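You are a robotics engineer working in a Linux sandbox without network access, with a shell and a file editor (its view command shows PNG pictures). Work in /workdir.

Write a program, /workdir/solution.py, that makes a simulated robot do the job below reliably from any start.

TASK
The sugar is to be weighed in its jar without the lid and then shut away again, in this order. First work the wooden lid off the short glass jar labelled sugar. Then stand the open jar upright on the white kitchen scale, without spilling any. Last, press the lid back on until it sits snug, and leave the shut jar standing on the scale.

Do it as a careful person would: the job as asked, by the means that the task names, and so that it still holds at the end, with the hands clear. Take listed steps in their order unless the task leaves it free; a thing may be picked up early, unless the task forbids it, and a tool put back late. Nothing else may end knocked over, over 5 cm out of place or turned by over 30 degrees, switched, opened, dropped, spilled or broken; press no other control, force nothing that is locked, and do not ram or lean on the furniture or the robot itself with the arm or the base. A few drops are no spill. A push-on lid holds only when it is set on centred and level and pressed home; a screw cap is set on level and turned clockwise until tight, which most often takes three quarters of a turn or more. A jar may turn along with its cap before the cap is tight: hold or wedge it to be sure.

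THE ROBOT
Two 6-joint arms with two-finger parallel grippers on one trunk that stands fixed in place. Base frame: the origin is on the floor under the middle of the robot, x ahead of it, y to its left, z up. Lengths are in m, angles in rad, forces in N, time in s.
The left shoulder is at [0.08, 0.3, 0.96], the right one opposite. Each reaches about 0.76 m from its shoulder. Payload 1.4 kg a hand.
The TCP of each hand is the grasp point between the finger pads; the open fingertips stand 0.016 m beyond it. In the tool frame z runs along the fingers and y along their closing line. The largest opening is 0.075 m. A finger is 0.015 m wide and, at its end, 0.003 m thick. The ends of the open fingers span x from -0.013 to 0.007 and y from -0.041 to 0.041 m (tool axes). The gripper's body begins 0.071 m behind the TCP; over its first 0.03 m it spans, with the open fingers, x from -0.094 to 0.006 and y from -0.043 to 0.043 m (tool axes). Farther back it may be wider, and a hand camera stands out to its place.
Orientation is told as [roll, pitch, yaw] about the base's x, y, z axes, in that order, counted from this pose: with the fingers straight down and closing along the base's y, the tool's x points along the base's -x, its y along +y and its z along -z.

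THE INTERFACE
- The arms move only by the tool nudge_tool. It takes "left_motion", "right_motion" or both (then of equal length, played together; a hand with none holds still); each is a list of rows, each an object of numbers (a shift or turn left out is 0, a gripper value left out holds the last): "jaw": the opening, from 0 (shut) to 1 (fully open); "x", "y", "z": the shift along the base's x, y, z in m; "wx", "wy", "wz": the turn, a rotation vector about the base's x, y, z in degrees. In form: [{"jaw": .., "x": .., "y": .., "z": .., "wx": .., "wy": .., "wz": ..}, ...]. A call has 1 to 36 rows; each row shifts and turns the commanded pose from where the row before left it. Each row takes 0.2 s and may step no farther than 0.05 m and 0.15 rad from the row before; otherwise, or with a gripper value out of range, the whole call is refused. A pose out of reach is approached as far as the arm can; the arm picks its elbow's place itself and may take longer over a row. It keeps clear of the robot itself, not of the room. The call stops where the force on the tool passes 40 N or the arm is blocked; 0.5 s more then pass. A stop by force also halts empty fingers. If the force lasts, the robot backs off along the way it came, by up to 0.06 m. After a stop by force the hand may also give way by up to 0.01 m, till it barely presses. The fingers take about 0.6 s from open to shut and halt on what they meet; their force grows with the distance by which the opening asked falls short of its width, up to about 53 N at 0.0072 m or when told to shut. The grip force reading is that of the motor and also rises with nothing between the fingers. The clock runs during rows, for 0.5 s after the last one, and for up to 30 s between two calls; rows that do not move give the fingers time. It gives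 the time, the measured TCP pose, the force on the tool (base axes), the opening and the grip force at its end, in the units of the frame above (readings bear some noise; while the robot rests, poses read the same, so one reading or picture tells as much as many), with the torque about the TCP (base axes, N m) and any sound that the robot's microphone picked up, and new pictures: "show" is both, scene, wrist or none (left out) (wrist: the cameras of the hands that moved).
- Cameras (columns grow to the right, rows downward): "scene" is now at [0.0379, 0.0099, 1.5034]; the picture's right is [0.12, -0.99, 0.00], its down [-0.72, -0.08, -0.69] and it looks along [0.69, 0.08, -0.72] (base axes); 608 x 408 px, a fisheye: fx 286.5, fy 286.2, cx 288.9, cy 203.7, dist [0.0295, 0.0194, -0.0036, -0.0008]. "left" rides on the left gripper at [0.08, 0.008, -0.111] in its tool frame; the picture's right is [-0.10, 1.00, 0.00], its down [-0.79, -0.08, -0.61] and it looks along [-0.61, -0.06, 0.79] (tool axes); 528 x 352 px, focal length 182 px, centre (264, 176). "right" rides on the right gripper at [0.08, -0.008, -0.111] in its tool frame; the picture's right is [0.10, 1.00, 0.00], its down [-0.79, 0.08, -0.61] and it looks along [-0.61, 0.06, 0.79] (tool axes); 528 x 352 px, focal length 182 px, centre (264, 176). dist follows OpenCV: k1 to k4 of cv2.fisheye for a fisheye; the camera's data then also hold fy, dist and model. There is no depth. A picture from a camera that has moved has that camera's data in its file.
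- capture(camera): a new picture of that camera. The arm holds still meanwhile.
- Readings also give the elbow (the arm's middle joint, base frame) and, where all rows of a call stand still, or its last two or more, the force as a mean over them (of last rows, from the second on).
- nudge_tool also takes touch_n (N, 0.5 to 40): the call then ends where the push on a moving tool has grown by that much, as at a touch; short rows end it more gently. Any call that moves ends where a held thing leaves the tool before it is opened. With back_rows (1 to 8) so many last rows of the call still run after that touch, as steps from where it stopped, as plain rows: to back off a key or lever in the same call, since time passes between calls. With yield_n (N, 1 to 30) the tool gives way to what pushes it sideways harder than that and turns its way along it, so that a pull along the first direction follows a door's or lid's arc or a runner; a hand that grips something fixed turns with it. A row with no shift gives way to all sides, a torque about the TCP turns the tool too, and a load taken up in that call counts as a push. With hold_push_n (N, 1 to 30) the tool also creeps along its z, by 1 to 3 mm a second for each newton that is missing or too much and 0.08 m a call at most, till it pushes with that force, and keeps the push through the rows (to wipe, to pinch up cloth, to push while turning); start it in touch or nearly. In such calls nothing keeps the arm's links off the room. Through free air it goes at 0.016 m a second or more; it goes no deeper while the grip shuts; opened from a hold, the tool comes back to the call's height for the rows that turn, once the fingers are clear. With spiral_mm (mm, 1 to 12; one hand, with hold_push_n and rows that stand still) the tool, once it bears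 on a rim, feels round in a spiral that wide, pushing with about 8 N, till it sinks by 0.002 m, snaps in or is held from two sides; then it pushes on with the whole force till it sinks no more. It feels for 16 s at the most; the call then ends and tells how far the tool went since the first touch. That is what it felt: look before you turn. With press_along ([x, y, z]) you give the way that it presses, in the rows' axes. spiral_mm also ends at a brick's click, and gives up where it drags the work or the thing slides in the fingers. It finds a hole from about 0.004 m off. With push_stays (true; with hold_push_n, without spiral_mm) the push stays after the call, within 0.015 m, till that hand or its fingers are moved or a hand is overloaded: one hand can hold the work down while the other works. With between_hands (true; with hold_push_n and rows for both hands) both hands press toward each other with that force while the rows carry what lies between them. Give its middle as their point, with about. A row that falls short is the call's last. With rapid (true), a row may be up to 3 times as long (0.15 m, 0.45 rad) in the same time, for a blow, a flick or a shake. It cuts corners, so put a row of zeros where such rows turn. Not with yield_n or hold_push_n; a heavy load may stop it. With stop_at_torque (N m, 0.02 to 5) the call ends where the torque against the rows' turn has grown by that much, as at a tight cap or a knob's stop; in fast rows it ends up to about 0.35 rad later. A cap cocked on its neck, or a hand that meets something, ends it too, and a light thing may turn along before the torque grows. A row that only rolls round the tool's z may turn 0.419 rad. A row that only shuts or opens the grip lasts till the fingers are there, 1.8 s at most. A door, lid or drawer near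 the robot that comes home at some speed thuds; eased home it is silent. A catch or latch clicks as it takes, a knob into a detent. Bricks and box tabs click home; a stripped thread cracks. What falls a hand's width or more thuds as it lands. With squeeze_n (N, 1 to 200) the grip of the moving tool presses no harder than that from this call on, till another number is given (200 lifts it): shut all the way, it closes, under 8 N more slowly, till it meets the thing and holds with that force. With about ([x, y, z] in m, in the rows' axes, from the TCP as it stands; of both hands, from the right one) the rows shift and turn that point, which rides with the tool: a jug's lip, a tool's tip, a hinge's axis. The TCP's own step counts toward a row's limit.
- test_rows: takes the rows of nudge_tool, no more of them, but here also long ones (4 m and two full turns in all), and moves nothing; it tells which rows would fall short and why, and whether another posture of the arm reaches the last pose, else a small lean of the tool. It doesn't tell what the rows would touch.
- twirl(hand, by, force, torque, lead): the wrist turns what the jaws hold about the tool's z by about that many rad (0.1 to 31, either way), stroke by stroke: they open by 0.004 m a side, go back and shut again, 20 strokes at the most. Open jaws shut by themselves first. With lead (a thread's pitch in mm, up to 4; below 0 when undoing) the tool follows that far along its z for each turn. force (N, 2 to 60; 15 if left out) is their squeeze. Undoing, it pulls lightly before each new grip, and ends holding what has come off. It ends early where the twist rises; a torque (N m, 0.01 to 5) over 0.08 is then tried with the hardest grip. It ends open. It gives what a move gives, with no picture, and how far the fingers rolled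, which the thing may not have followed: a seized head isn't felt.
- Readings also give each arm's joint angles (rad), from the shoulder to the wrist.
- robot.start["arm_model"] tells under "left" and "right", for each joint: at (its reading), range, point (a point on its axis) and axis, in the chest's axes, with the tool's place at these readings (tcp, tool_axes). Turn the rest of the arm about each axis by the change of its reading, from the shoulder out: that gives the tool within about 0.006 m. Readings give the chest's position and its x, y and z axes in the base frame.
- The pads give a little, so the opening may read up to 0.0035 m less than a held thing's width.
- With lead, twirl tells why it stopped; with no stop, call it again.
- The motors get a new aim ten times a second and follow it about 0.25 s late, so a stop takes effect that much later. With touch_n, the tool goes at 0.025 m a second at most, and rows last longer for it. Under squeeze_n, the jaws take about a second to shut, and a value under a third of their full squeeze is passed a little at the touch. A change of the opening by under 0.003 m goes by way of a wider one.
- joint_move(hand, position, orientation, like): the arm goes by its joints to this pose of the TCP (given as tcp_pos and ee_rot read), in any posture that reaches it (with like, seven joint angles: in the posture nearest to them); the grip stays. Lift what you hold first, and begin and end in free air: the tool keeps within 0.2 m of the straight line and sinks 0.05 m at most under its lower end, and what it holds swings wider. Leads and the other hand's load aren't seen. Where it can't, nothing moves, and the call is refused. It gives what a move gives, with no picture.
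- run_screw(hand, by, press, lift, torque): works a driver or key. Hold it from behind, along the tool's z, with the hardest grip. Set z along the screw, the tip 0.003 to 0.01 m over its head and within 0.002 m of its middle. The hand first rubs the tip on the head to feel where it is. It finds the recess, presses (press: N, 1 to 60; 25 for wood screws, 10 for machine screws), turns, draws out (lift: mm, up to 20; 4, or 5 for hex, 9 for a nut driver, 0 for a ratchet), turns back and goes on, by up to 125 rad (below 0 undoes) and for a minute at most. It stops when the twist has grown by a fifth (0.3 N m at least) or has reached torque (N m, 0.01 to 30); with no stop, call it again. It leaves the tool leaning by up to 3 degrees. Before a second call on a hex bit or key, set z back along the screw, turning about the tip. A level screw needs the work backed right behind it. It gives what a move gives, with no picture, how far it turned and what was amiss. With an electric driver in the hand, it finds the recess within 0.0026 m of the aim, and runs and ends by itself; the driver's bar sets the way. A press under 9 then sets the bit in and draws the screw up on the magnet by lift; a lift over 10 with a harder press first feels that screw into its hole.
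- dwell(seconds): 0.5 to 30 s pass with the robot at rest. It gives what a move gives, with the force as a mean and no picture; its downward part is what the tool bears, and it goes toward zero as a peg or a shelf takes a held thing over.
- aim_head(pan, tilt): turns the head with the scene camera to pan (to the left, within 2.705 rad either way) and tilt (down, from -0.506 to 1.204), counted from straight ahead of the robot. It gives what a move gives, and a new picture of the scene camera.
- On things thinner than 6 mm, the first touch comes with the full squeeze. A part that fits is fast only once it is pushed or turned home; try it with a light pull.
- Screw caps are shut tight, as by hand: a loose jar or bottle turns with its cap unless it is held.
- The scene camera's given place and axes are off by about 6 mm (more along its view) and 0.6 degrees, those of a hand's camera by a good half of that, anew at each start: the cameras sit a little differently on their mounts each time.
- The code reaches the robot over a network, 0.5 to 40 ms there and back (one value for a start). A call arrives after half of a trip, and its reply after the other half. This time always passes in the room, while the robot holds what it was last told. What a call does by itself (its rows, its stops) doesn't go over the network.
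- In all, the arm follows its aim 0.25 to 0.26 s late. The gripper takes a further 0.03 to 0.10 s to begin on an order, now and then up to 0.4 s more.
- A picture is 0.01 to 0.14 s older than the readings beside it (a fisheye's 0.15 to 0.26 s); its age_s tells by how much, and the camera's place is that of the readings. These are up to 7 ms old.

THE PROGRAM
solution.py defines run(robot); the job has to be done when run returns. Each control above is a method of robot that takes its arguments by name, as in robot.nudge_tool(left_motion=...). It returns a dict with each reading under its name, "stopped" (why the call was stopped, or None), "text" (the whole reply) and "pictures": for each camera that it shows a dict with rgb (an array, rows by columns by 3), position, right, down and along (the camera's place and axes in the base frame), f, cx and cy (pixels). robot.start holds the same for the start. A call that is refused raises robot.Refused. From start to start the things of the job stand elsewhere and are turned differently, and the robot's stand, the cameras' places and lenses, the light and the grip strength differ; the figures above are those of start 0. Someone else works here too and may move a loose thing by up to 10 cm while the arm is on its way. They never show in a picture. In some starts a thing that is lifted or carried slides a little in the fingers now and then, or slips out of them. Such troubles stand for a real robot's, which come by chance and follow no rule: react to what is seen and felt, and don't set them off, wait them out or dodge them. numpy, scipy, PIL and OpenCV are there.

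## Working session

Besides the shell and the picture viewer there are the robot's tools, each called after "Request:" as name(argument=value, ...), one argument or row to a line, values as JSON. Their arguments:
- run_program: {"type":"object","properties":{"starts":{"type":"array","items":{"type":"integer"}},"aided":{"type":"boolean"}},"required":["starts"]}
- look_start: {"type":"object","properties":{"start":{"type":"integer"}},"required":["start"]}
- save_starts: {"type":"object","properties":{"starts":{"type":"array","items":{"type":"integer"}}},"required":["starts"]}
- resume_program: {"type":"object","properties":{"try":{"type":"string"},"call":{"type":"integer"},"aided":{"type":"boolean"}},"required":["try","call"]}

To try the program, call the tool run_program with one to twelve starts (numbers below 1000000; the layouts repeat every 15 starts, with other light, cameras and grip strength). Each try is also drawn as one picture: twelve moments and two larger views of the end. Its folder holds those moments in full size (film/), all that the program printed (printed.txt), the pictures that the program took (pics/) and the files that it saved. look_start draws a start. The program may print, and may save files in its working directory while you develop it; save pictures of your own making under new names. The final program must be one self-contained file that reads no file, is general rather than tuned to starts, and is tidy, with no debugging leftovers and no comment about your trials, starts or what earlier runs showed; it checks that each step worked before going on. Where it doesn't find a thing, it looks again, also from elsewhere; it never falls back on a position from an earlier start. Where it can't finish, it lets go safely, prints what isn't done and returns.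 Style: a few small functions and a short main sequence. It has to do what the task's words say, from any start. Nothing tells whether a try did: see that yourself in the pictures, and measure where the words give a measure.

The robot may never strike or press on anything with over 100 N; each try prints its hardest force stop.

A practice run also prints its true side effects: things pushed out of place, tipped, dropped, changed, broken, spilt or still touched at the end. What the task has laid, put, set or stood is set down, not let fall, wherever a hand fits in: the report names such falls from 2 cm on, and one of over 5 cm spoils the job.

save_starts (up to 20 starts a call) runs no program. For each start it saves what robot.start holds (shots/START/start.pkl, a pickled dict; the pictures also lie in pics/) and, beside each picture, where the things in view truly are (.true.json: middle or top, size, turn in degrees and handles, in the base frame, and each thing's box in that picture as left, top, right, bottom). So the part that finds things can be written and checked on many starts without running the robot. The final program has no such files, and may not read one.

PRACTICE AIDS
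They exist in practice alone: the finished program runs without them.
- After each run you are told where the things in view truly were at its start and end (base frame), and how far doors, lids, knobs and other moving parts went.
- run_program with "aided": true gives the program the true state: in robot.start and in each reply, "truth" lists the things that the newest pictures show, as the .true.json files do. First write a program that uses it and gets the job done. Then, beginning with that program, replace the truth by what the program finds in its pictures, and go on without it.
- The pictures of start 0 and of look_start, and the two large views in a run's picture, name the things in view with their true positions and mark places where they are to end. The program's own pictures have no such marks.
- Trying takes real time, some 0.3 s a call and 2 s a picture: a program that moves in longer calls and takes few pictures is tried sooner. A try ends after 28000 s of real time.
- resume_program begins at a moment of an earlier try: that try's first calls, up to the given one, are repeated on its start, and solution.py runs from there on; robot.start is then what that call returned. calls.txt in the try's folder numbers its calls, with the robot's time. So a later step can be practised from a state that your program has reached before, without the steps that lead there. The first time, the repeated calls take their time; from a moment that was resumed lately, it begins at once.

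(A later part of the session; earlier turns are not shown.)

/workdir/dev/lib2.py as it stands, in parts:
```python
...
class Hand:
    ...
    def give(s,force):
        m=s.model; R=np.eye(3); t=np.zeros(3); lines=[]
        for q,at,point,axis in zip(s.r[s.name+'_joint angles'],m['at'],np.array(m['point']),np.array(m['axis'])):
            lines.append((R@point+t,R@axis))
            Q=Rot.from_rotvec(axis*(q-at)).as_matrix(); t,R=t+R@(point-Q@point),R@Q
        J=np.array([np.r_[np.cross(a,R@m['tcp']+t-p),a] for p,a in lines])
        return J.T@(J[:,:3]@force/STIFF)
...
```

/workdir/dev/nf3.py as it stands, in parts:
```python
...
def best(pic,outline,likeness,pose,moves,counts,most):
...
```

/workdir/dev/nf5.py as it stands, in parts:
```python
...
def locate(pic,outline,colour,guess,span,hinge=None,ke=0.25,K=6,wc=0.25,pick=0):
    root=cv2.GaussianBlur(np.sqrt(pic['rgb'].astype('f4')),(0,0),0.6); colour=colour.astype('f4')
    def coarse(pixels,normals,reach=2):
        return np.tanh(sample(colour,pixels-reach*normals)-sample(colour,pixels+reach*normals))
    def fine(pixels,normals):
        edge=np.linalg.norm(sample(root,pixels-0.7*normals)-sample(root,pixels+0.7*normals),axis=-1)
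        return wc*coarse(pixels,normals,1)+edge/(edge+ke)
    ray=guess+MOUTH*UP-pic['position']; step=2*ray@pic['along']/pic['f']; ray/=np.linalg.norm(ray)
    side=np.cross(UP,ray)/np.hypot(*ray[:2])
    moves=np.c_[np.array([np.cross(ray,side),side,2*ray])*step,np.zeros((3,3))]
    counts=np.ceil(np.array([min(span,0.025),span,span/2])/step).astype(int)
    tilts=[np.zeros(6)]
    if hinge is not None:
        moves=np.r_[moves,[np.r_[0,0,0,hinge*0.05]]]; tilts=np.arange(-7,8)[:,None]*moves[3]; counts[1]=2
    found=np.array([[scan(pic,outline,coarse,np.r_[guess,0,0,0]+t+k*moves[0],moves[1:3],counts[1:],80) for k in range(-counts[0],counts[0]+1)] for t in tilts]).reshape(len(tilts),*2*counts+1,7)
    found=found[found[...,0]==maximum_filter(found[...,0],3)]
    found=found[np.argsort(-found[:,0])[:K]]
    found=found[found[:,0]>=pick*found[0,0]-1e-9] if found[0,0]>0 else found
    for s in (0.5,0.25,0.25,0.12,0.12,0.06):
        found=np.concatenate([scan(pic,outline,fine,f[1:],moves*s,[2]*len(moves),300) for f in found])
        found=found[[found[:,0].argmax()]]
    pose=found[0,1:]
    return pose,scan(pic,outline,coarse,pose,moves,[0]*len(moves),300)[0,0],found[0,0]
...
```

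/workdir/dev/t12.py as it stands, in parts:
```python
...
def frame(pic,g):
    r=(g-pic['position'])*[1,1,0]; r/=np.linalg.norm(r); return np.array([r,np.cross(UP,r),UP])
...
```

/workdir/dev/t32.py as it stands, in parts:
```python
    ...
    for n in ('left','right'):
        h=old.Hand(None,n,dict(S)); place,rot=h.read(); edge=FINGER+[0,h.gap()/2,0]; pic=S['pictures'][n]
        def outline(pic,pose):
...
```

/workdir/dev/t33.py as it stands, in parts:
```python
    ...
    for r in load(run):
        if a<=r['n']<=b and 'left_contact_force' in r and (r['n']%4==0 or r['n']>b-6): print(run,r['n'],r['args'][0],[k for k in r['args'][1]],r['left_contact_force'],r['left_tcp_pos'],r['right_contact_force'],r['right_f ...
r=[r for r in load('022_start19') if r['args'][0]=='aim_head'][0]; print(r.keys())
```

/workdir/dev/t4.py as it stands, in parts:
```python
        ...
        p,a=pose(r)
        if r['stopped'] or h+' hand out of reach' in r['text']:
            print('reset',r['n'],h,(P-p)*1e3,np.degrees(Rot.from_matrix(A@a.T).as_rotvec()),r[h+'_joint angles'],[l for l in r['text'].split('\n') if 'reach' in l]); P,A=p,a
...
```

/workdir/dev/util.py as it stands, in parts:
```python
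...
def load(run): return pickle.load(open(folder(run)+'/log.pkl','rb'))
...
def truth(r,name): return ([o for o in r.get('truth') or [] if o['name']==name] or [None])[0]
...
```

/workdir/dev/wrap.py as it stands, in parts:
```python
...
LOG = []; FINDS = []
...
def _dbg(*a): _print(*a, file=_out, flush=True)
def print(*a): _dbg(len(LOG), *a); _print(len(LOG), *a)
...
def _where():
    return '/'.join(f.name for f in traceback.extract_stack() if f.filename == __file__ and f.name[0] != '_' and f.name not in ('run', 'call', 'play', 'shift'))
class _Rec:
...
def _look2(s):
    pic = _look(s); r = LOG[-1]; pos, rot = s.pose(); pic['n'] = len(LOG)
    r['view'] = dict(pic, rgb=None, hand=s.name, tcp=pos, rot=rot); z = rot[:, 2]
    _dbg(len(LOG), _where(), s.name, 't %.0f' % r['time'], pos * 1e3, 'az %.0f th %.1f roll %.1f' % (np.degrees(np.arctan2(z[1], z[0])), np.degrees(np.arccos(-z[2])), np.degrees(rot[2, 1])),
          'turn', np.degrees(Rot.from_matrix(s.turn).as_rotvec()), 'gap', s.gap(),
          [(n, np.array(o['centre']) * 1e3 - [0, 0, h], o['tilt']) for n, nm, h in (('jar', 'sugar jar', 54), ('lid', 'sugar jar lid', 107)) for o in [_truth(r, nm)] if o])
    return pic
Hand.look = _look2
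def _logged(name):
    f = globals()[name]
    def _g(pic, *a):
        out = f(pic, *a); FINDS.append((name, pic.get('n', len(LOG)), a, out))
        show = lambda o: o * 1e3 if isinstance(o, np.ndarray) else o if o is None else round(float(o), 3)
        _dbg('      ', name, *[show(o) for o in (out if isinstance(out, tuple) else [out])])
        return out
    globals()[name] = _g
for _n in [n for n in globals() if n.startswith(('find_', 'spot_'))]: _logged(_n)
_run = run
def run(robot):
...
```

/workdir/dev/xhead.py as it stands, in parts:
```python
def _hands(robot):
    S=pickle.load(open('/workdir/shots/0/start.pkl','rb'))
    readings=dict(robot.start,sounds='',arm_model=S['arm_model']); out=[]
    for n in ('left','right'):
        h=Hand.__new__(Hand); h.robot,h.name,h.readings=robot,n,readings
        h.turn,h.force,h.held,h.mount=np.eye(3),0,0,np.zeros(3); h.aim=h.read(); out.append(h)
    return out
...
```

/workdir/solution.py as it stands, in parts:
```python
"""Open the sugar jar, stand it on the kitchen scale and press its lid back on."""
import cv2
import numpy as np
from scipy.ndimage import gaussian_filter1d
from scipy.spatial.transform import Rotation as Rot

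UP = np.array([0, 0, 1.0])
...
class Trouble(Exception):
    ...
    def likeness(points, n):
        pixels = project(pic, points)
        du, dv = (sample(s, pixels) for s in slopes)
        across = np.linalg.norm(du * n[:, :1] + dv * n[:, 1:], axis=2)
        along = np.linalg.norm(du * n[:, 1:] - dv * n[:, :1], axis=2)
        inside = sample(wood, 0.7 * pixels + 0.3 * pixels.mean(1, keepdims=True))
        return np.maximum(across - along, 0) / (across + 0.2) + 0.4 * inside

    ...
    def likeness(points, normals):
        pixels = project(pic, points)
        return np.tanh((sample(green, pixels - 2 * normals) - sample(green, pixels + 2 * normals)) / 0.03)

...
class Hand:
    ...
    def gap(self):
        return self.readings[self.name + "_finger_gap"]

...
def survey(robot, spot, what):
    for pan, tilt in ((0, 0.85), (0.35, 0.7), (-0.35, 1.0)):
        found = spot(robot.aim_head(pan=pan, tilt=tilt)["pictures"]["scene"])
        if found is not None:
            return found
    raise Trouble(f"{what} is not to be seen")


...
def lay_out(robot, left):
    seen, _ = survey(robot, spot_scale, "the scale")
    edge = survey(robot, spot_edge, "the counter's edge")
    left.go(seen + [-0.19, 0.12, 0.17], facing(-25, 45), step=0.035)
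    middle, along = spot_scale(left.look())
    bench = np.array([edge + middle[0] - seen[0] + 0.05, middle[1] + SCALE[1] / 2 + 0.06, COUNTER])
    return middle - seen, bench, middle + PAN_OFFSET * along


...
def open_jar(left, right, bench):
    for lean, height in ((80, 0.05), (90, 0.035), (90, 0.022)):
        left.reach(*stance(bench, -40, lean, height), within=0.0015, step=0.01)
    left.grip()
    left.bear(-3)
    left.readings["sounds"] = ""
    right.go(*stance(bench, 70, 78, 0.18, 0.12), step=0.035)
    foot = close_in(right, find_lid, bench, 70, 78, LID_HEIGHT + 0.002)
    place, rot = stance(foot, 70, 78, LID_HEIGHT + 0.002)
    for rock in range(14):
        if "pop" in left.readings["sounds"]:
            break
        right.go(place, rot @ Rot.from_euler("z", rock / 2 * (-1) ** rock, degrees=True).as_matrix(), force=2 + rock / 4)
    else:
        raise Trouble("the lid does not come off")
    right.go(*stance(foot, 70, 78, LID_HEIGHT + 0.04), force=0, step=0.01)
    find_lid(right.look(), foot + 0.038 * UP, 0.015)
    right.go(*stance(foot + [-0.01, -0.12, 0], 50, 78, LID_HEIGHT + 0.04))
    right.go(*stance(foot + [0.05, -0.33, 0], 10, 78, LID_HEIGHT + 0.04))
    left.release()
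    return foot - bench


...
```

```bash
cd /workdir/dev && cat > sol.py <<'E'
"""Open the sugar jar, stand it on the kitchen scale and press its lid back on.

The left hand handles the jar and the right hand its lid. The place of the lid is the middle of its lower rim; that
of the jar, its mouth, is where this rim sits when the jar is shut. A hand's stance is told by its bearing (az) and
by its lean from straight down, both in degrees.
"""
import cv2
import numpy as np
from scipy.ndimage import gaussian_filter1d, maximum_filter
from scipy.spatial.transform import Rotation as Rot

UP = np.array([0, 0, 1.0])
DOWNWARD = np.diag([-1.0, 1, -1])
ROW = ("x", "y", "z", "wx", "wy", "wz")
WRIST = np.array([0.0445, 0, 0.24])
STIFFNESS = np.array([80, 80, 80, 80, 10, 10, 10.0])
FINGER = np.array([[-33.5, 0, -24], [-21, 0, -4], [-5.1, 0, 16], [6, 0, 16], [6, 2.6, 16],
                   [6, 7.4, -10.7], [6, 15.5, -30], [6, 23, -48]]) / 1000

COUNTER, SLAB = 0.88, 0.03
SCALE, PAN_OFFSET, PAN_ROOM = np.array([0.17, 0.22, 0.018]), 0.018, 0.03
MOUTH, WALL, JAR_WEIGHT = 0.097, 0.0026, 3.6
GLASS = np.array([[36.3, -89], [36.3, -13.2], [28.3, -5.7], [28.3, 10.8]]) / 1000  # radius, height over the mouth
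LID = np.array([[34.7, 0], [35.5, 1], [35.5, 18.5], [34, 20]]) / 1000

BASE_GRIP, BODY_GRIP, LID_GRIP = -0.075, -0.032, 0.012  # heights of the TCP over the mouth
SHORT = 0.007  # the TCP stays this far short of the jar's axis
CELL = 0.002


class Trouble(Exception):
    """A step did not work."""


# Geometry

def heading(az):
    return np.array([np.cos(np.radians(az)), np.sin(np.radians(az)), 0])


def facing(az, lean):
    return Rot.from_euler("ZY", [az, -lean], degrees=True).as_matrix() @ DOWNWARD


def stance(place, az, lean, height, back=SHORT):
    return place + height * UP - back * heading(az), facing(az, lean)


def between(start, end):
    return np.r_[end[0] - start[0], Rot.from_matrix(end[1] @ start[1].T).as_rotvec()]


def apart(a, b):
    return np.hypot(*(a - b)[:2])


def axes(pic):
    return np.stack([pic["right"], pic["down"], pic["along"]], 1)


def project(pic, points):
    c = (points - pic["position"]) @ axes(pic)
    if "dist" in pic:
        r = np.hypot(c[..., 0], c[..., 1]) + 1e-9
        t = np.arctan2(r, c[..., 2])
        s = t * np.polyval(np.r_[pic["dist"][::-1], 1], t * t) / r
    else:
        s = 1 / np.maximum(c[..., 2], 0.01)
    return c[..., :2] * s[..., None] * [pic["f"], pic.get("fy", pic["f"])] + [pic["cx"] - 0.5, pic["cy"] - 0.5]


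def sample(image, pixels):
    return cv2.remap(image.astype("f4", copy=False), pixels.astype("f4"), None, cv2.INTER_LINEAR,
                     borderMode=cv2.BORDER_REPLICATE)


# Spotting things from above

def top_view(pic, z):
    """The picture's log colours, laid out on the level plane at height z, and the place of each cell."""
    x, y = np.meshgrid(np.arange(0.35, 0.9, CELL), np.arange(-0.5, 0.5, CELL), indexing="ij")
    places = np.stack([x, y, np.full_like(x, z)], -1)
    return np.log(cv2.GaussianBlur(sample(pic["rgb"], project(pic, places)), (0, 0), 1) + 6), places


def spot_lid(pic, z):
    """The place of a wood-coloured disc whose rim is at height z, or None."""
    view, places = top_view(pic, z + 0.013)
    view -= np.median(view[(np.abs(places[..., 0] - 0.65) < 0.1) & (np.abs(places[..., 1]) < 0.3)], axis=0)
    wood = (np.interp(view[..., 0] - view[..., 1], [0.05, 0.14, 0.36, 0.5], [0, 1, 1, 0])
            * np.interp(np.abs(view.mean(2) + 0.1), [0.4, 0.7], [1, 0]))
    radius = np.hypot(*np.mgrid[-30:31, -30:31]) * CELL
    disc, ring = radius <= 0.034, np.abs(radius - 0.05) <= 0.006
    score = cv2.filter2D(wood, -1, disc / disc.sum() - ring / ring.sum())
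    return np.r_[places.reshape(-1, 3)[score.argmax(), :2], z] if score.max() > 0.6 else None


def spot_pan(pic):
    """The middle of the pan of a white rectangle of the scale's size, or None."""
    view, places = top_view(pic, COUNTER + SCALE[2])
    grey = view.min(2)
    dark, white = np.percentile(grey[places[..., 0] > 0.55], [40, 97])
    mask = cv2.morphologyEx((grey > white - 0.35 * (white - dark)).astype("u1"), cv2.MORPH_OPEN, np.ones((5, 5)))
    for contour in cv2.findContours(mask, cv2.RETR_LIST, cv2.CHAIN_APPROX_NONE)[0]:
        (u, v), size, angle = cv2.minAreaRect(contour)
        if np.allclose(np.sort(size) * CELL, SCALE[:2], rtol=0.12) and cv2.contourArea(contour) > 0.9 * np.prod(size):
            along = heading(90 - angle if size[0] > size[1] else -angle)
            return places[0, 0] + [v * CELL, u * CELL, 0] + PAN_OFFSET * along * np.sign(along[1])
    return None


def spot_edge(pic):
    """The x of the counter's front edge."""
    view, places = top_view(pic, COUNTER - SLAB)
    fall = -gaussian_filter1d(view.mean(2), 1.5, axis=0, order=1)[:, np.abs(places[0, :, 1]) < 0.25]
    return places[np.percentile(fall, 35, axis=1).argmax(), 0, 0]


# Measuring with a hand's camera

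def room_turn(pic):
    """The small turn of the camera that makes the room's straight lines run along the base's axes."""
    grey = cv2.resize(cv2.cvtColor(pic["rgb"], cv2.COLOR_RGB2GRAY), None, fx=2, fy=2, interpolation=cv2.INTER_CUBIC)
    grey = np.clip(grey * (150 / np.percentile(grey, 75)), 0, 255).astype("u1")
    ends = cv2.createLineSegmentDetector().detect(grey)[0].reshape(-1, 2, 2) / 2 + 0.25
    middle, length = ends.mean(1), np.linalg.norm(ends[:, 0] - ends[:, 1], axis=1)
    keep = (length > 10) & ((np.abs(middle[:, 0] - pic["cx"]) > 150) | (middle[:, 1] < 135))
    rays = np.insert((ends[keep] - [pic["cx"], pic["cy"]]) / pic["f"], 2, 1, axis=2) @ axes(pic).T
    planes = np.cross(rays[:, 0], rays[:, 1])
    planes /= np.linalg.norm(planes, axis=1, keepdims=True)
    spread = 0.004 + 0.25 / length[keep]
    turns = Rot.from_rotvec(np.radians(np.mgrid[-9:9:13j, -9:9:13j, -9:9:13j].reshape(3, -1).T)).as_matrix()
    votes = np.sqrt(length[keep]) * np.exp(-0.5 * (np.abs(turns @ planes.T).min(1) / (spread + 0.01)) ** 2)
    turn = turns[votes.sum(1).argmax()]
    for slack in [2] * 5 + [1] * 10:
        turned = planes @ turn.T
        axis = np.eye(3)[np.abs(turned).argmin(1)]
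        miss, slope = (turned * axis).sum(1), np.cross(turned, axis)
        weighted = slope.T / (spread * (1 + (miss / (spread * slack)) ** 2)) ** 2
        mend = np.linalg.solve(weighted @ slope + 100 * np.eye(3), weighted @ miss)
        turn = Rot.from_rotvec(-mend).as_matrix() @ turn
    return turn


def trace(pic, *lines):
    """Points two pixels apart along lines in space, each with its outward normal in the picture."""
    parts = []
    for corners in lines:
        steps = np.diff(project(pic, corners), axis=0)
        length = np.linalg.norm(steps, axis=1) + 1e-9
        run = np.r_[0, np.cumsum(length)]
        marks = np.arange(1, run[-1], 2)
        normals = (steps[:, ::-1] * [1, -1] / length[:, None])[np.searchsorted(run, marks) - 1]
        parts.append(np.column_stack([*(np.interp(marks, run, c) for c in corners.T), normals]))
    return np.hsplit(np.concatenate(parts), [3])


def revolve(profile, angles):
    r, z = profile.T
    return np.stack(np.broadcast_arrays(r * np.cos(angles), r * np.sin(angles), z), -1).reshape(-1, 3)


def lid_outline(pic, pose):
    points = pose[:3] + Rot.from_rotvec(pose[3:]).apply(revolve(LID, np.arange(48)[:, None] * np.pi / 24))
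    hull = cv2.convexHull(project(pic, points).astype("f4"), returnPoints=False)[:, 0]
    return trace(pic, points[np.r_[hull, hull[0]]])


def glass_outline(pic, pose):
    eye, lines = pic["position"] - pose[:3], []
    for inner in (False, True):
        wall = GLASS - [inner * WALL, 0]
        sides = np.arccos(np.minimum(wall[:, 0] / np.hypot(*eye[:2]), 1))
        rim = np.linspace(-sides[-1], sides[-1] - 2 * np.pi * (inner != (eye[2] > wall[-1, 1])), 14)[1:-1]
        angles = np.arctan2(eye[1], eye[0]) + np.r_[-sides, rim, sides[::-1]]
        lines.append(pose[:3] + revolve(np.r_[wall, [wall[-1]] * len(rim), wall[::-1]], angles))
    return trace(pic, *lines)


def scan(pic, outline, likeness, pose, moves, counts, most=300):
    """Scores a grid of poses (a place and a rotation vector) round the given one: rows of score and pose."""
    points, normals = outline(pic, pose)
    pixels = project(pic, points)
    seen = np.flatnonzero(((pixels > 0) & (pixels < pic["rgb"].shape[1::-1])).all(1))
    seen = seen[::1 + len(seen) // most]
    tries = (np.indices(2 * counts + 1).reshape(len(counts), -1).T - counts) @ moves
    if len(seen) < 20:
        return np.c_[np.zeros(len(tries)), pose + tries]
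    moved = points[seen] + tries[:, None, :3] + np.cross(tries[:, None, 3:], points[seen] - pose[:3])
    return np.c_[likeness(project(pic, moved), normals[seen]).mean(1), pose + tries]


def locate(pic, what, outline, tint, contrast, guess, span, hinge=None):
    """The pose near the guess at which the outline encloses the tint and follows edges; it may tilt about a hinge."""
    root, tint = cv2.GaussianBlur(np.sqrt(pic["rgb"].astype("f4")), (0, 0), 0.6), tint.astype("f4")

    def encloses(pixels, normals, reach=2):
        return np.tanh(sample(tint, pixels - reach * normals) - sample(tint, pixels + reach * normals))

    def follows(pixels, normals):
        edge = np.linalg.norm(sample(root, pixels - 0.7 * normals) - sample(root, pixels + 0.7 * normals), axis=-1)
        return edge / (edge + contrast) + 0.2 * encloses(pixels, normals, 1)

    ray = guess - pic["position"]
    step = max(2 * ray @ pic["along"] / pic["f"], 0.0005)
    ray /= np.linalg.norm(ray)
    side = np.cross(UP, ray) / np.hypot(*ray[:2])
    moves = np.c_[np.array([np.cross(ray, side), side, 2 * ray]) * step, np.zeros((3, 3))]
    counts = np.ceil(np.array([min(span, 0.025), span, span / 2]) / step).astype(int)
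    starts = [np.r_[guess, 0, 0, 0]]
    if hinge is not None:
        moves, counts[1] = np.r_[moves, [np.r_[0, 0, 0, 0.05 * hinge]]], 2
        starts = starts[0] + np.arange(-7, 8)[:, None] * moves[3]
    found = np.array([scan(pic, outline, encloses, start + k * moves[0], moves[1:3], counts[1:], 80)
                      for start in starts for k in range(-counts[0], counts[0] + 1)]).reshape(-1, *2 * counts + 1, 7)
    found = found[found[..., 0] == maximum_filter(found[..., 0], 3)]
    found = found[np.argsort(-found[:, 0])[:6]]
    if found[0, 0] < 0.22:
        raise Trouble(f"{what} is not where it was expected")
    found = found[found[:, 0] > 0.8 * found[0, 0]]
    for share in (0.5, 0.25, 0.25, 0.12, 0.12, 0.06):
        found = np.concatenate([scan(pic, outline, follows, row[1:], moves * share, np.full(len(moves), 2))
                                for row in found])
        found = found[[found[:, 0].argmax()]]
    return found[0, 1:]


def tints(pic):
    image = cv2.GaussianBlur(pic["rgb"].astype("f4"), (0, 0), 0.8)
    image /= np.median(image[image.mean(2) > np.median(image)], axis=0)
    return np.moveaxis(image / (image.mean(2, keepdims=True) + 0.06), 2, 0)


def find_lid(pic, guess, span, hinge=None):
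    red, green, _ = tints(pic)
    wood = np.interp(red - green, [0, 0.2, 0.42, 0.65], [0, 2, 2, 0])
    return locate(pic, "the lid", lid_outline, wood, 1, guess, span, hinge)


def find_glass(pic, guess, span):
    red, green, blue = tints(pic)
    return locate(pic, "the jar", glass_outline, (green - (red + blue) / 2) / 0.03, 0.25, guess, span)


def find_fingers(pic, guess, rot, gap):
    edge = FINGER + [0, gap / 2, 0]

    def outline(pic, pose):
        return trace(pic, pose[:3] + edge @ rot.T, pose[:3] + (edge[::-1] * [1, -1, 1]) @ rot.T)

    dark = -np.sqrt(cv2.GaussianBlur(pic["rgb"].astype("f4").mean(2), (0, 0), 0.8)) / 2
    return locate(pic, "the gripper", outline, dark, 1, guess, 0.01)


# Moving

class Hand:
    """One arm. pose() and go() use the readings as set right by the hand's camera; read() gives them raw."""

    def __init__(self, job, name):
        self.job, self.name, self.side = job, name, 1 if name == "left" else -1
        self.turn, self.viewpoint, self.mount, self.gripping = np.eye(3), np.zeros(3), None, False
        self.reset()

    def reset(self):
        self.aim = self.command = self.read()
        self.force = 0

    def reading(self, what):
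        return self.job.readings[f"{self.name}_{what}"]

    def read(self):
        return np.array(self.reading("tcp_pos")), Rot.from_euler("xyz", self.reading("ee_rot")).as_matrix() @ DOWNWARD

    def pose(self):
        place, rot = self.read()
        return place + (self.turn @ rot - rot) @ WRIST, self.turn @ rot

    def holding(self):
        return 0.062 < self.reading("finger_gap") < 0.0735

    def bearing(self, place):
        return np.degrees(np.arctan2(place[1] - 0.3 * self.side, place[0] - 0.06))

    def chain(self, angles):
        """The tool's pose at these joint angles, and each joint's lever for a vertical force on it."""
        model, rot, shift, lines = self.job.readings["arm_model"][self.name], np.eye(3), np.zeros(3), []
        for angle, point, axis in zip(angles - model["at"], np.array(model["point"]), np.array(model["axis"])):
            lines.append((rot @ point + shift, rot @ axis))
            turn = Rot.from_rotvec(axis * angle).as_matrix()
            shift, rot = shift + rot @ (point - turn @ point), rot @ turn
        tcp = rot @ model["tcp"] + shift
        return (tcp, rot), np.array([np.cross(axis, tcp - point)[2] for point, axis in lines])

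    def lead(self, force):
        """How far the command has to run ahead for the soft joints to give this upward force."""
        angles = np.array(self.reading("joint angles"))
        pose, levers = self.chain(angles)
        return between(pose, self.chain(angles + force * levers / STIFFNESS)[0])

    def play(self, motions, **options):
        rows = [m if isinstance(m, dict) else dict(zip(ROW, np.r_[m[:3], np.degrees(m[3:])])) for m in motions]
        reply = self.job.robot.nudge_tool(**{self.name + "_motion": rows}, **options)
        self.job.readings.update(reply)
        self.job.sounds += str(reply.get("heard"))
        if reply["stopped"]:
            self.job.left.reset()
            self.job.right.reset()
            raise Trouble(reply["stopped"])
        if "out of reach" in reply["text"]:
            self.reset()
        if self.gripping and not self.holding():
            raise Trouble(f"the {self.name} hand has nothing in its grip")

    def shift(self, motion, step):
        count = int(min(35, 1 + max(np.linalg.norm(motion[:3]) / step, np.linalg.norm(motion[3:]) / 0.12)))
        self.command = self.command[0] + motion[:3], Rot.from_rotvec(motion[3:]).as_matrix() @ self.command[1]
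        self.play([motion / count] * count)

    def go(self, place, rot, force=None, step=0.02, mend=False):
        """Moves to a pose, bearing an upward force; with mend, the last move's miss is made up for."""
        rot, force = self.turn.T @ rot, self.force if force is None else force
        aim = place - (self.turn @ rot - rot) @ WRIST, rot
        motion = between(self.read() if mend else self.aim, aim) + self.lead(force) - self.lead(self.force)
        self.aim, self.force = aim, force
        self.shift(motion, step)

    def reach(self, place, rot, within=0.001, tries=8, **options):
        self.go(place, rot, **options)
        for _ in range(tries):
            if np.linalg.norm(between(self.pose(), (place, rot)) * [1, 1, 0.5, 0.05, 0.05, 0.05]) < within:
                break
            self.go(place, rot, mend=True)

    def pulse(self, force, roll=0):
        """Builds up an upward force and a roll about the fingers, and eases them off again."""
        rock = np.r_[0, 0, 0, np.radians(roll) * self.read()[1][:, 2]]
        self.play(np.diff([self.lead(force * s) + rock * s for s in np.r_[0:1:9j, 1, 1:0:8j]], axis=0))

    def relax(self):
        """Stops pushing, and lets a heavy load sink till it stands."""
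        for _ in range(3):
            motion, height = between(self.command, self.read()), self.read()[0][2]
            self.aim, self.force = self.read(), 0
            self.shift(motion, 0.01)
            if self.read()[0][2] > height - 0.004:
                break

    def grip(self):
        self.gripping = True
        self.play([{"jaw": 0}, {}, {}])

    def release(self):
        if self.gripping:
            self.relax() if self.holding() else None
            self.gripping = False
            self.play([{"jaw": 1}, {}, {}])

    def back_off(self):
        self.release()
        place, rot = self.pose()
        self.go(place - 0.07 * rot[:, 2] * [1, 1, 0] + 0.01 * UP, rot)

    def withdraw(self):
        home = np.array([0.36, 0.36 * self.side, 1.07])
        if self.gripping or self.pose()[0][0] > home[0] + 0.06:
            self.back_off()
        self.go(home, facing(0, 25), step=0.035)

    def look(self):
        """A picture whose camera data are set right by the room's lines and by the fingers in view."""
        self.play([{}], show="wrist")
        pic, (place, rot) = self.job.readings["pictures"][self.name], self.read()
        if self.mount is None:
            self.mount = (place - find_fingers(pic, place, rot, self.reading("finger_gap"))[:3]) @ rot
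        change = Rot.from_matrix(room_turn(pic) @ self.turn.T).as_rotvec()
        limit = 0.005 + 0.25 * np.linalg.norm(place - self.viewpoint)
        self.turn, self.viewpoint = Rot.from_rotvec(np.clip(change, -limit, limit)).as_matrix() @ self.turn, place
        position = self.pose()[0] + self.turn @ (pic["position"] - place + rot @ self.mount)
        return dict(pic, position=position, **{k: self.turn @ pic[k] for k in ("right", "down", "along")})

    def sight(self, find, guess, az, lean, height, span=0.035):
        """Measures a thing's place from a stand-off; if it isn't there, searches widely from farther off."""
        self.go(*stance(guess, az, lean, height + 0.05, 0.11), step=0.035)
        try:
            return find(self.look(), guess, span)[:3]
        except Trouble:
            self.go(*stance(guess, az, lean, height + 0.08, 0.17))
            return find(self.look(), guess, 0.11)[:3]

    def grasp(self, find, guess, az, lean, height, span=0.035):
        """Closes in on a thing, measuring its place on the way, and grips it."""
        place = self.sight(find, guess, az, lean, height, span)
        for back, rise, span in ((0.065, 0.012, 0.03), (0.03, 0, 0.01)):
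            self.reach(*stance(place, az, lean, height + rise, back), within=0.0015 + rise / 4)
            place = find(self.look(), place, span)[:3]
        self.reach(*stance(place, az, lean, height))
        self.grip()
        return place


class Job:
    """The robot and what is known of the things. Places are told as the left hand measures them."""

    def __init__(self, robot):
        self.robot, self.readings, self.sounds, self.attempt = robot, dict(robot.start), "", 0
        self.left, self.right = Hand(self, "left"), Hand(self, "right")
        self.from_head = self.to_right = np.zeros(3)
        self.edge = self.pan = self.bench = self.mouth = None

    def survey(self, what, spot, *args):
        for pan, tilt in ((0, 0.85), (0.35, 0.7), (-0.35, 1.0)):
            found = spot(self.robot.aim_head(pan=pan, tilt=tilt)["pictures"]["scene"], *args)
            if found is not None:
                return found
        raise Trouble(f"{what} is not to be seen")

    def persist(self, step):
        """Runs a step till it works, six times at the most."""
        for self.attempt in range(6):
            try:
                step(self)
                return True
            except (Trouble, self.robot.Refused) as trouble:
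                print(f"{step.__name__}: {trouble}")
        return False


# Parts of the steps

def carry(job, lean, *stops):
    """Takes the gripped jar through stops, each a place and a bearing, and sets it down at the last."""
    left = job.left
    for start, end in zip(stops, stops[1:]):
        for stop in np.linspace(start, end, 2 + int(np.linalg.norm((end - start)[:3]) / 0.02))[1:]:
            job.mouth, (place, rot) = stop[:3], stance(stop[:3], stop[3], lean, BODY_GRIP)
            left.go(place, rot, force=JAR_WEIGHT, step=0.01, mend=True)
            if left.pose()[0][2] > place[2] + 0.018 or apart(left.pose()[0], place) > 0.018:
                raise Trouble("the jar has slipped or is caught")
        if end is not stops[-1]:
            left.look()
            left.reach(place, rot, within=0.003, tries=3)
    left.go(place, rot, force=0, step=0.01)
    left.release()


def bring_to_edge(job):
    """Stands the shut jar at the counter's edge, where a level hand has room to hold it by its base."""
    job.pan = job.survey("the scale", spot_pan) + job.from_head
    guess = job.survey("the jar", spot_lid, COUNTER + MOUTH) + job.from_head
    az = job.left.bearing(guess)
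    x, y, z = job.left.grasp(find_lid, guess, az, 68, BODY_GRIP)
    job.bench = np.array([job.edge + 0.05, job.pan[1] + 0.152, z])
    carry(job, 68, np.r_[x, y, z, az], np.r_[x, y, z + 0.012, az], np.r_[x, max(y, job.bench[1]), z + 0.012, az],
          np.r_[job.bench + 0.012 * UP, -40], np.r_[job.bench, -40])


def rock_lid(right):
    """Rocks the gripped lid under a light pull till the hand rises with it."""
    place, rot = right.pose()
    right.relax()
    for k in range(10):
        right.go(place, rot, force=1.5 + k / 10)
        right.pulse(1.5 + k / 4, (1.5 + k / 2) * (-1) ** k)
        if right.pose()[0][2] > place[2] + 0.008:
            return
    raise Trouble("the lid does not come off")


def lay_lid_down(job, lean):
    """Sets the held lid down at the counter's edge, right of the scale, and gives its place."""
    right, ledge = job.right, job.bench + job.to_right - [0, 0.35, MOUTH]
    for rise in (0.06, 0.02, -0.004):
        right.reach(*stance(ledge, 0, lean, LID_GRIP + rise), within=0.003, tries=3, step=0.015)
    right.release()
    return right.pose()[0] + SHORT * heading(0) - LID_GRIP * UP


def pick_up_lid(job):
    """Takes a fallen lid up again, off the jar, the counter or the scale."""
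    right, offset = job.right, job.from_head + job.to_right
    right.withdraw()
    job.left.withdraw()
    guess = job.survey("the lid", spot_lid, COUNTER + MOUTH) + offset
    if apart(guess, job.mouth + job.to_right) < 0.035:
        right.grasp(find_lid, guess, right.bearing(guess), 78, LID_GRIP)
        return
    guess = job.survey("the lid", spot_lid, COUNTER + SCALE[2] / 2) + offset
    az = right.bearing(guess)
    place = right.grasp(find_lid, guess, az, 45, LID_GRIP, 0.045)
    right.reach(*stance(place, az, 45, LID_GRIP + 0.05), within=0.005)
    place = lay_lid_down(job, 45)
    for lean in (56, 67, 78):
        right.reach(*stance(place, 0, lean, LID_GRIP), within=0.002, step=0.01)
    right.grip()


def lift_lid(job):
    """Has the lid in the right hand, clear above the jar's neck."""
    right = job.right
    if not right.holding():
        pick_up_lid(job)
    place, rot = right.pose()
    place[2] = (job.mouth + job.to_right)[2] + LID_GRIP + 0.045
    right.relax()
    right.go(place, rot, step=0.01)
    if right.pose()[0][2] < place[2] - 0.025:
        raise Trouble("the lid does not lift")
    right.go(place, rot, mend=True)


def centre_lid(right, mouth, az):
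    """Holds the lid level over the jar's mouth, however it sits in the fingers; gives the hand's pose to seat it."""
    for span in (0.012,) * 5:
        pic, (place, rot) = right.look(), right.pose()
        mouth = find_glass(pic, mouth, span)[:3]
        lid = find_lid(pic, place + SHORT * heading(az) - LID_GRIP * UP, 0.025, rot[:, 1])
        lean = np.degrees(np.arccos(-rot[2, 2]) + lid[3:] @ rot[:, 1])
        level = facing(az, np.clip(lean, 55, 90))
        seat = mouth + level @ rot.T @ (place - lid[:3])
        if apart(mouth, lid[:3]) < 0.001 and np.linalg.norm(lid[3:]) < 0.03:
            break
        right.reach(seat + 0.024 * UP, level)
    return mouth, seat, level


def press_lid(job, seat, level):
    """Lowers the lid and, once it has sunk over the neck, presses it till it snaps home."""
    right = job.right
    for height in (0.014, 0.007):
        right.reach(seat + height * UP, level, tries=2, step=0.004)
    right.go(seat, level, force=-2, step=0.004, mend=True)
    if abs(right.pose()[0][2] - seat[2]) > 0.007:
        raise Trouble("the lid does not sink over the neck")
    for force in (6, 9, 12, 15):
        right.pulse(-force)
        if "snap" in job.sounds:
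            return
    raise Trouble("the lid does not snap home")


# Steps

def look_around(job):
    job.left.withdraw()
    job.right.withdraw()
    pan, edge = job.survey("the scale", spot_pan), job.survey("the counter's edge", spot_edge)
    job.left.go(*stance(pan, -25 + 5 * job.attempt, 45, 0.17 + 0.01 * job.attempt, 0.215), step=0.035)
    job.pan = spot_pan(job.left.look())
    if job.pan is None or apart(job.pan, pan) > 0.05:
        raise Trouble("the hand's camera does not show the scale")
    job.from_head = job.pan - pan
    job.edge = edge + job.from_head[0]


def work_lid_off(job):
    left, right = job.left, job.right
    right.withdraw()
    left.withdraw()
    bring_to_edge(job)
    for lean, height in ((68, BODY_GRIP), (80, -0.047), (90, -0.062), (90, BASE_GRIP)):
        left.reach(*stance(job.bench, -40, lean, height), within=0.0015, step=0.01)
    left.grip()
    left.go(*left.pose(), force=-3, step=0.01)
    job.to_right = right.grasp(find_lid, job.bench, 70, 78, LID_GRIP) - job.bench
    rock_lid(right)


def hold_lid_aside(job):
    lift_lid(job)
    for az, aside in ((50, [-0.01, -0.12, 0]), (10, [0.05, -0.33, 0])):
        if job.right.pose()[0][1] > job.bench[1] + aside[1]:
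            job.right.go(*stance(job.bench + job.to_right + aside, az, 78, LID_GRIP + 0.04))
    job.right.look()


def stand_jar_on_scale(job):
    left = job.left
    left.back_off()
    job.pan = job.survey("the scale", spot_pan) + job.from_head
    x, y, z = left.grasp(find_glass, job.mouth, -40, 80, BODY_GRIP)
    goal = np.r_[(job.pan - 0.008 * heading(-28))[:2], job.bench[2] + SCALE[2]]
    carry(job, 80, np.r_[x, y, z, -40], np.r_[x, y, goal[2] + 0.017, -40], np.r_[goal + 0.017 * UP, -28],
          np.r_[goal, -28])
    left.back_off()
    job.mouth = left.sight(find_glass, goal, -28, 80, BODY_GRIP)
    if apart(job.mouth, job.pan) > PAN_ROOM:
        raise Trouble("the jar is not in the middle of the pan")
    left.withdraw()


def press_lid_on(job):
    right = job.right
    if "snap" not in job.sounds:
        lift_lid(job)
        mouth = right.sight(find_glass, job.mouth + job.to_right, 35, 78, LID_GRIP)
        right.reach(*stance(mouth, 35, 78, LID_GRIP + 0.04, 0.02), within=0.003)
        mouth, seat, level = centre_lid(right, mouth, 35)
        job.to_right = mouth - job.mouth
        press_lid(job, seat + 0.002 * (job.attempt > 1) * heading(35 + 90 * job.attempt), level)
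    right.back_off()
    job.mouth = right.sight(find_lid, job.mouth + job.to_right, 35, 78, LID_GRIP - 0.03) - job.to_right
    right.withdraw()


def let_go(job):
    job.left.withdraw()
    if job.right.holding():
        lift_lid(job)
        lay_lid_down(job, 78)
    job.right.withdraw()


def run(robot):
    job = Job(robot)
    steps = [look_around, work_lid_off, hold_lid_aside, stand_jar_on_scale, press_lid_on]
    while steps and job.persist(steps[0]):
        steps.pop(0)
    if steps:
        job.persist(let_go)
        print("Not done:", ", ".join(step.__name__.replace("_", " ") for step in steps))
    else:
        print("Done: the shut jar stands on the scale.")
E
wc -l sol.py
```

```text
623 sol.py
```

```bash
cd /workdir/dev && python - <<'E'
s=open('sol.py').read()
def rep(a,b):
    global s
    assert s.count(a)==1,a
    s=s.replace(a,b)
rep('''        if self.gripping:
            self.relax() if self.holding() else None
            self.gripping = False
            self.play([{"jaw": 1}, {}, {}])
''','''        self.gripping = False
        if self.reading("finger_gap") < OPEN:
            self.relax()
            self.play([{"jaw": 1}, {}, {}])
''')
rep('0.062 < self.reading("finger_gap") < 0.0735','EMPTY < self.reading("finger_gap") < OPEN')
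rep('CELL = 0.002\n','EMPTY, OPEN = 0.062, 0.0735  # the jar and the lid keep the fingers between these openings\nCELL = 0.002\n')
rep('if self.gripping or self.pose()[0][0] > home[0] + 0.06:','if self.pose()[0][0] > home[0] + 0.06:')
rep('''        self.turn, self.viewpoint, self.mount, self.gripping = np.eye(3), np.zeros(3), None, False
        self.reset()
''','''        self.turn, self.viewpoint, self.gripping = np.eye(3), np.zeros(3), False
        self.reset()
        place, rot = self.read()
        seen = find_fingers(job.readings["pictures"][name], place, rot, self.reading("finger_gap"))
        self.mount = (place - seen[:3]) @ rot
''')
rep('''        if self.mount is None:
            self.mount = (place - find_fingers(pic, place, rot, self.reading("finger_gap"))[:3]) @ rot
''','')
rep('''    right.go(place, rot, mend=True)


def centre''','''    right.go(place, rot, mend=True)
    job.sounds = ""


def centre''')
rep('''def spot_pan(pic):''','''def spot_fallen_lid(pic, mouth):
    high = spot_lid(pic, mouth[2])
    return high if high is not None and apart(high, mouth) < 0.035 else spot_lid(pic, COUNTER + SCALE[2] / 2)


def spot_pan(pic):''')
rep('''    right, offset = job.right, job.from_head + job.to_right
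    right.withdraw()
    job.left.withdraw()
    guess = job.survey("the lid", spot_lid, COUNTER + MOUTH) + offset
    if apart(guess, job.mouth + job.to_right) < 0.035:
        right.grasp(find_lid, guess, right.bearing(guess), 78, LID_GRIP)
        return
    guess = job.survey("the lid", spot_lid, COUNTER + SCALE[2] / 2) + offset
    az = right.bearing(guess)
''','''    right = job.right
    right.withdraw()
    job.left.withdraw()
    guess = job.survey("the lid", spot_fallen_lid, job.mouth - job.from_head) + job.from_head + job.to_right
    az = right.bearing(guess)
    if guess[2] > COUNTER + MOUTH / 2:
        right.grasp(find_lid, guess, az, 78, LID_GRIP)
        return
''')
rep('''def rock_lid(right):
    """Rocks the gripped lid under a light pull till the hand rises with it."""
    place, rot = right.pose()
''','''def rock_lid(job):
    """Rocks the gripped lid under a light pull till it pops or the hand rises with it."""
    right, job.sounds = job.right, ""
    place, rot = right.pose()
''')
rep('if right.pose()[0][2] > place[2] + 0.008:','if "pop" in job.sounds or right.pose()[0][2] > place[2] + 0.012:')
rep('    rock_lid(right)\n','    rock_lid(job)\n')
rep('    job.right.look()\n\n\ndef stand','    job.right.play([{}] * 3)\n\n\ndef stand')
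rep('''    job.pan = job.survey("the scale", spot_pan) + job.from_head
    x, y, z = left.grasp(find_glass, job.mouth, -40, 80, BODY_GRIP)
    goal = np.r_[(job.pan - 0.008 * heading(-28))[:2], job.bench[2] + SCALE[2]]
    carry(job, 80, np.r_[x, y, z, -40], np.r_[x, y, goal[2] + 0.017, -40], np.r_[goal + 0.017 * UP, -28],
          np.r_[goal, -28])
''','''    if apart(job.mouth, job.pan) > 0.14:
        job.pan = job.survey("the scale", spot_pan) + job.from_head
    x, y, z = job.mouth = left.grasp(find_glass, job.mouth, -28, 80, BODY_GRIP)
    goal = np.r_[(job.pan - 0.008 * heading(-28))[:2], z + SCALE[2] * (apart(job.mouth, job.pan) > 0.11)]
    carry(job, 80, [[*stop, -28] for stop in (job.mouth, [x, y, goal[2] + 0.017], goal + 0.017 * UP, goal)])
''')
rep('''    carry(job, 68, np.r_[x, y, z, az], np.r_[x, y, z + 0.012, az], np.r_[x, max(y, job.bench[1]), z + 0.012, az],
          np.r_[job.bench + 0.012 * UP, -40], np.r_[job.bench, -40])
''','''    carry(job, 68, [[x, y, z, az], [x, y, z + 0.012, az], [x, max(y, job.bench[1]), z + 0.012, az],
                    [*job.bench + 0.012 * UP, -40], [*job.bench, -40]])
''')
rep('def carry(job, lean, *stops):','def carry(job, lean, stops):')
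rep('np.linalg.norm((end - start)[:3])','np.linalg.norm(np.subtract(end, start)[:3])')
rep('''        """Runs a step till it works, six times at the most."""
        for self.attempt in range(6):''','''        """Runs a step till it works, eight times at the most."""
        for self.attempt in range(8):''')
rep('''    job.mouth = right.sight(find_lid, job.mouth + job.to_right, 35, 78, LID_GRIP - 0.03) - job.to_right
    right.withdraw()
''','''    job.mouth = right.sight(find_lid, job.mouth + job.to_right, 35, 78, LID_GRIP - 0.03) - job.to_right
    right.withdraw()


def leave_jar_on_scale(job):
    if job.attempt or apart(job.mouth, job.pan) > PAN_ROOM:
        stand_jar_on_scale(job)
''')
rep('stand_jar_on_scale, press_lid_on]','stand_jar_on_scale, press_lid_on, leave_jar_on_scale]')
rep('    for span in (0.012,) * 5:\n','    for _ in range(5):\n')
rep('find_glass(pic, mouth, span)[:3]','find_glass(pic, mouth, 0.012)[:3]')
open('sol.py','w').write(s)

w=open('wrap.py').read()
w=w.replace("(('jar', 'sugar jar', 54), ('lid', 'sugar jar lid', 107))","(('jar', 'sugar jar', -43), ('lid', 'sugar jar lid', 10))").replace("s.gap()","s.reading('finger_gap')")
w=w.replace("not in ('run', 'call', 'play', 'shift')","not in ('run', 'call', 'play', 'shift', 'persist')")
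a=w.index('def _logged'); b=w.index('_run = run')
w=w[:a]+'''_scan = scan; _best = [0]
def scan(pic, outline, likeness, *a):
    out = _scan(pic, outline, likeness, *a)
    if likeness.__name__ == 'encloses': _best[0] = max(_best[0], out[:, 0].max())
    return out
def _logged(name):
    f = globals()[name]
    def _g(pic, *a):
        _best[0] = 0; out = None
        try: out = f(pic, *a); return out
        finally:
            FINDS.append((name, pic.get('n', len(LOG)), a, out, _best[0]))
            _dbg('      ', name, out if out is None or np.ndim(out) == 0 else np.r_[out[:3] * 1e3, np.degrees(out[3:]) if np.any(out[3:]) else []], '%.2f' % _best[0])
    globals()[name] = _g
for _n in [n for n in globals() if n.startswith(('find_', 'spot_'))]: _logged(_n)
'''+w[b:]
open('wrap.py','w').write(w)
E
cat > t34.py <<'E'
import sol,pickle,numpy as np,glob,os
from sol import *
import util
np.set_printoptions(precision=1,suppress=True,linewidth=200)
sc=sol.scan; best=[0]
def scan2(pic,o,l,*a):
    out=sc(pic,o,l,*a)
    if l.__name__=='encloses': best[0]=max(best[0],out[:,0].max())
    return out
sol.scan=scan2
S=[]
class R: pass
for s in range(35):
    r=R(); r.start=pickle.load(open(f'/workdir/shots/{s}/start.pkl','rb')); j=Job(r)
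    for n in ('left','right'):
        best[0]=0; h=Hand(j,n); S.append(np.r_[best[0]*10,(h.mount-util.Hand(None,n,dict(r.start)).mount)*1e3])
S=np.array(S); print(S.min(0),S.max(0))
from t12 import frame
E=[]
for d in pickle.load(open('seatR.pkl','rb')):
    v=d['pic']; best[0]=0; p=sol.find_lid(v,v['tcp']+SHORT*heading(35)-LID_GRIP*UP,0.025,v['rot'][:,1]); a=best[0]; best[0]=0
    q=sol.find_glass(v,d['G']+MOUTH*UP+np.random.normal(size=3)*.003,0.012)
    if d['run']=='022_start22': continue
    G=p[:3]+Rot.from_rotvec(p[3:]).apply(0.01*UP)-0.01*UP-(d['L']-d['J']); t=np.degrees(p[3:]@v['rot'][:,1])
    E.append(np.r_[frame(v,G)@(q[:3]-G)*1e3,t-np.sign(t)*d['tilt']*(d['tilt']>2),a*10,best[0]*10])
E=np.array(E); print(len(E),'mean',E.mean(0),'std',E.std(0),'min',E.min(0),'max',E.max(0))
L=util.load('022_start18'); r=[r for r in L if r['n']==83][0]; print(sol.spot_fallen_lid(r['pictures']['scene'],np.array([.58,.1,.977]))*1e3,util.truth(r,'sugar jar lid'))
E
time python t34.py
```

```text
[ 8.1 -0.4 -0.1 -1. ] [9.7 0.3 0.1 0.8]
68 mean [-0.8 -0.4  0.3 -1.4  7.8  6.2] std [1.3 0.5 0.6 1.3 0.7 0.4] min [-4.7 -1.9 -1.2 -3.9  6.   4.2] max [2.6 0.7 1.4 3.8 8.7 6.7]
[586.  12. 889.] {'name': 'sugar jar lid', 'centre': [0.577, 0.005, 0.908], 'size': [0.071, 0.071, 0.02], 'yaw': 90.0, 'tilt': 0, 'foot_top_z': [0.898, 0.918]}
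real	1m31.512s
user	1m24.868s
sys	0m3.334s
```

```bash
cd /workdir/dev && python - <<'E'
s=open('sol.py').read()
def rep(a,b):
    global s
    assert s.count(a)==1,a
    s=s.replace(a,b)
rep("def locate(pic, what, outline, tint, contrast, guess, span, hinge=None):","def locate(pic, what, outline, tint, guess, span, hinge=None, contrast=1.0, blend=0.0):")
rep("+ 0.2 * encloses","+ blend * encloses")
rep('lid_outline, wood, 1, guess, span, hinge)','lid_outline, wood, guess, span, hinge)')
rep('(green - (red + blue) / 2) / 0.03, 0.25, guess, span)','(green - (red + blue) / 2) / 0.03, guess, span, None, 0.25, 0.3)')
rep('outline, dark, 1, guess, 0.01)','outline, dark, guess, 0.01, blend=0.2)')
open('sol.py','w').write(s)
E
cat > t35.py <<'E'
import sol,pickle,numpy as np
from sol import *
import util
from t12 import frame
from multiprocessing import Pool
cv2.setNumThreads(1)
D=[d for d in pickle.load(open('seatR.pkl','rb')) if d['run']!='022_start22']
def lid(a):
    i,(c,b)=a; v=D[i]['pic']; r,g,_=tints(v)
    return locate(v,'',lid_outline,np.interp(r-g,[0,.2,.42,.65],[0,2,2,0]),v['tcp']+SHORT*heading(35)-LID_GRIP*UP,0.025,v['rot'][:,1],c,b)
def glass(a):
    i,(c,b)=a; v=D[i]['pic']; r,g,bl=tints(v)
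    return locate(v,'',glass_outline,(g-(r+bl)/2)/.03,D[i]['G']+MOUTH*UP+np.random.default_rng(i).normal(size=3)*.003,0.012,None,c,b)
if __name__=='__main__':
  with Pool(2) as P:
    Ls={k:P.map(lid,[(i,k) for i in range(len(D))]) for k in ((1,0),(1,.07),(2,0))}
    Gs={k:P.map(glass,[(i,k) for i in range(len(D))]) for k in ((.25,.2),(.25,.3),(.25,.45),(.15,.3))}
  for a in Ls:
    for b in Gs:
        E=[]
        for d,p,q in zip(D,Ls[a],Gs[b]):
            v=d['pic']; G=p[:3]+Rot.from_rotvec(p[3:]).apply(0.01*UP)-0.01*UP-(d['L']-d['J']); t=np.degrees(p[3:]@v['rot'][:,1])
            E.append(np.r_[frame(v,G)@(q[:3]-G)*1e3,t-np.sign(t)*d['tilt']*(d['tilt']>2)])
        E=np.array(E); print(a,b,'mean',E.mean(0),'std',E.std(0),'min',E.min(0),'max',E.max(0))
E
time python t35.py
```

```text
(1, 0) (0.25, 0.2) mean [ 0.1 -0.2  0.7 -1.4] std [1.1 0.5 0.6 0.7] min [-2.  -1.2 -0.7 -3.1] max [2.8 0.8 1.9 0.2]
(1, 0) (0.25, 0.3) mean [ 0.1 -0.2  0.8 -1.4] std [1.2 0.5 0.7 0.7] min [-1.9 -1.2 -0.7 -3.1] max [3.2 0.7 2.9 0.2]
(1, 0) (0.25, 0.45) mean [ 0.  -0.2  0.7 -1.4] std [1.2 0.5 0.7 0.7] min [-2.2 -1.2 -1.  -3.1] max [3.  0.7 2.8 0.2]
(1, 0) (0.15, 0.3) mean [ 0.1 -0.2  0.8 -1.4] std [1.1 0.5 0.7 0.7] min [-1.9 -1.4 -0.7 -3.1] max [3.2 0.7 2.9 0.2]
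(1, 0.07) (0.25, 0.2) mean [-0.2 -0.3  0.6 -1.5] std [1.1 0.5 0.6 1. ] min [-2.3 -1.3 -1.  -3.7] max [2.7 0.7 1.9 2.5]
(1, 0.07) (0.25, 0.3) mean [-0.2 -0.3  0.6 -1.5] std [1.2 0.5 0.7 1. ] min [-2.3 -1.3 -1.  -3.7] max [2.7 0.7 2.1 2.5]
(1, 0.07) (0.25, 0.45) mean [-0.2 -0.3  0.6 -1.5] std [1.2 0.5 0.7 1. ] min [-2.4 -1.2 -1.  -3.7] max [2.7 0.7 2.1 2.5]
(1, 0.07) (0.15, 0.3) mean [-0.2 -0.3  0.6 -1.5] std [1.2 0.5 0.7 1. ] min [-2.3 -1.5 -1.  -3.7] max [2.4 0.7 2.1 2.5]
(2, 0) (0.25, 0.2) mean [-0.1 -0.3  0.6 -1.3] std [1.1 0.5 0.6 0.7] min [-1.9 -1.5 -0.9 -3.1] max [2.5 0.7 1.9 0.2]
(2, 0) (0.25, 0.3) mean [-0.1 -0.3  0.7 -1.3] std [1.1 0.5 0.7 0.7] min [-1.9 -1.5 -0.9 -3.1] max [2.5 0.7 2.  0.2]
(2, 0) (0.25, 0.45) mean [-0.1 -0.3  0.6 -1.3] std [1.1 0.5 0.7 0.7] min [-2.2 -1.4 -1.  -3.1] max [2.7 0.7 1.9 0.2]
(2, 0) (0.15, 0.3) mean [-0.1 -0.3  0.7 -1.3] std [1.1 0.5 0.7 0.7] min [-1.9 -1.6 -0.9 -3.1] max [2.4 0.7 1.9 0.2]
real	1m56.632s
user	3m35.455s
sys	0m4.275s
```

```bash
cd /workdir/dev && sed -i 's/None, 0.25, 0.3)/None, 0.25, 0.2)/; s/contrast=1.0, blend=0.0/contrast=2.0, blend=0.0/' sol.py && cat sol.py wrap.py > ../solution.py && python -c "import ast;ast.parse(open('/workdir/solution.py').read())"
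```

```text
(no output)
```

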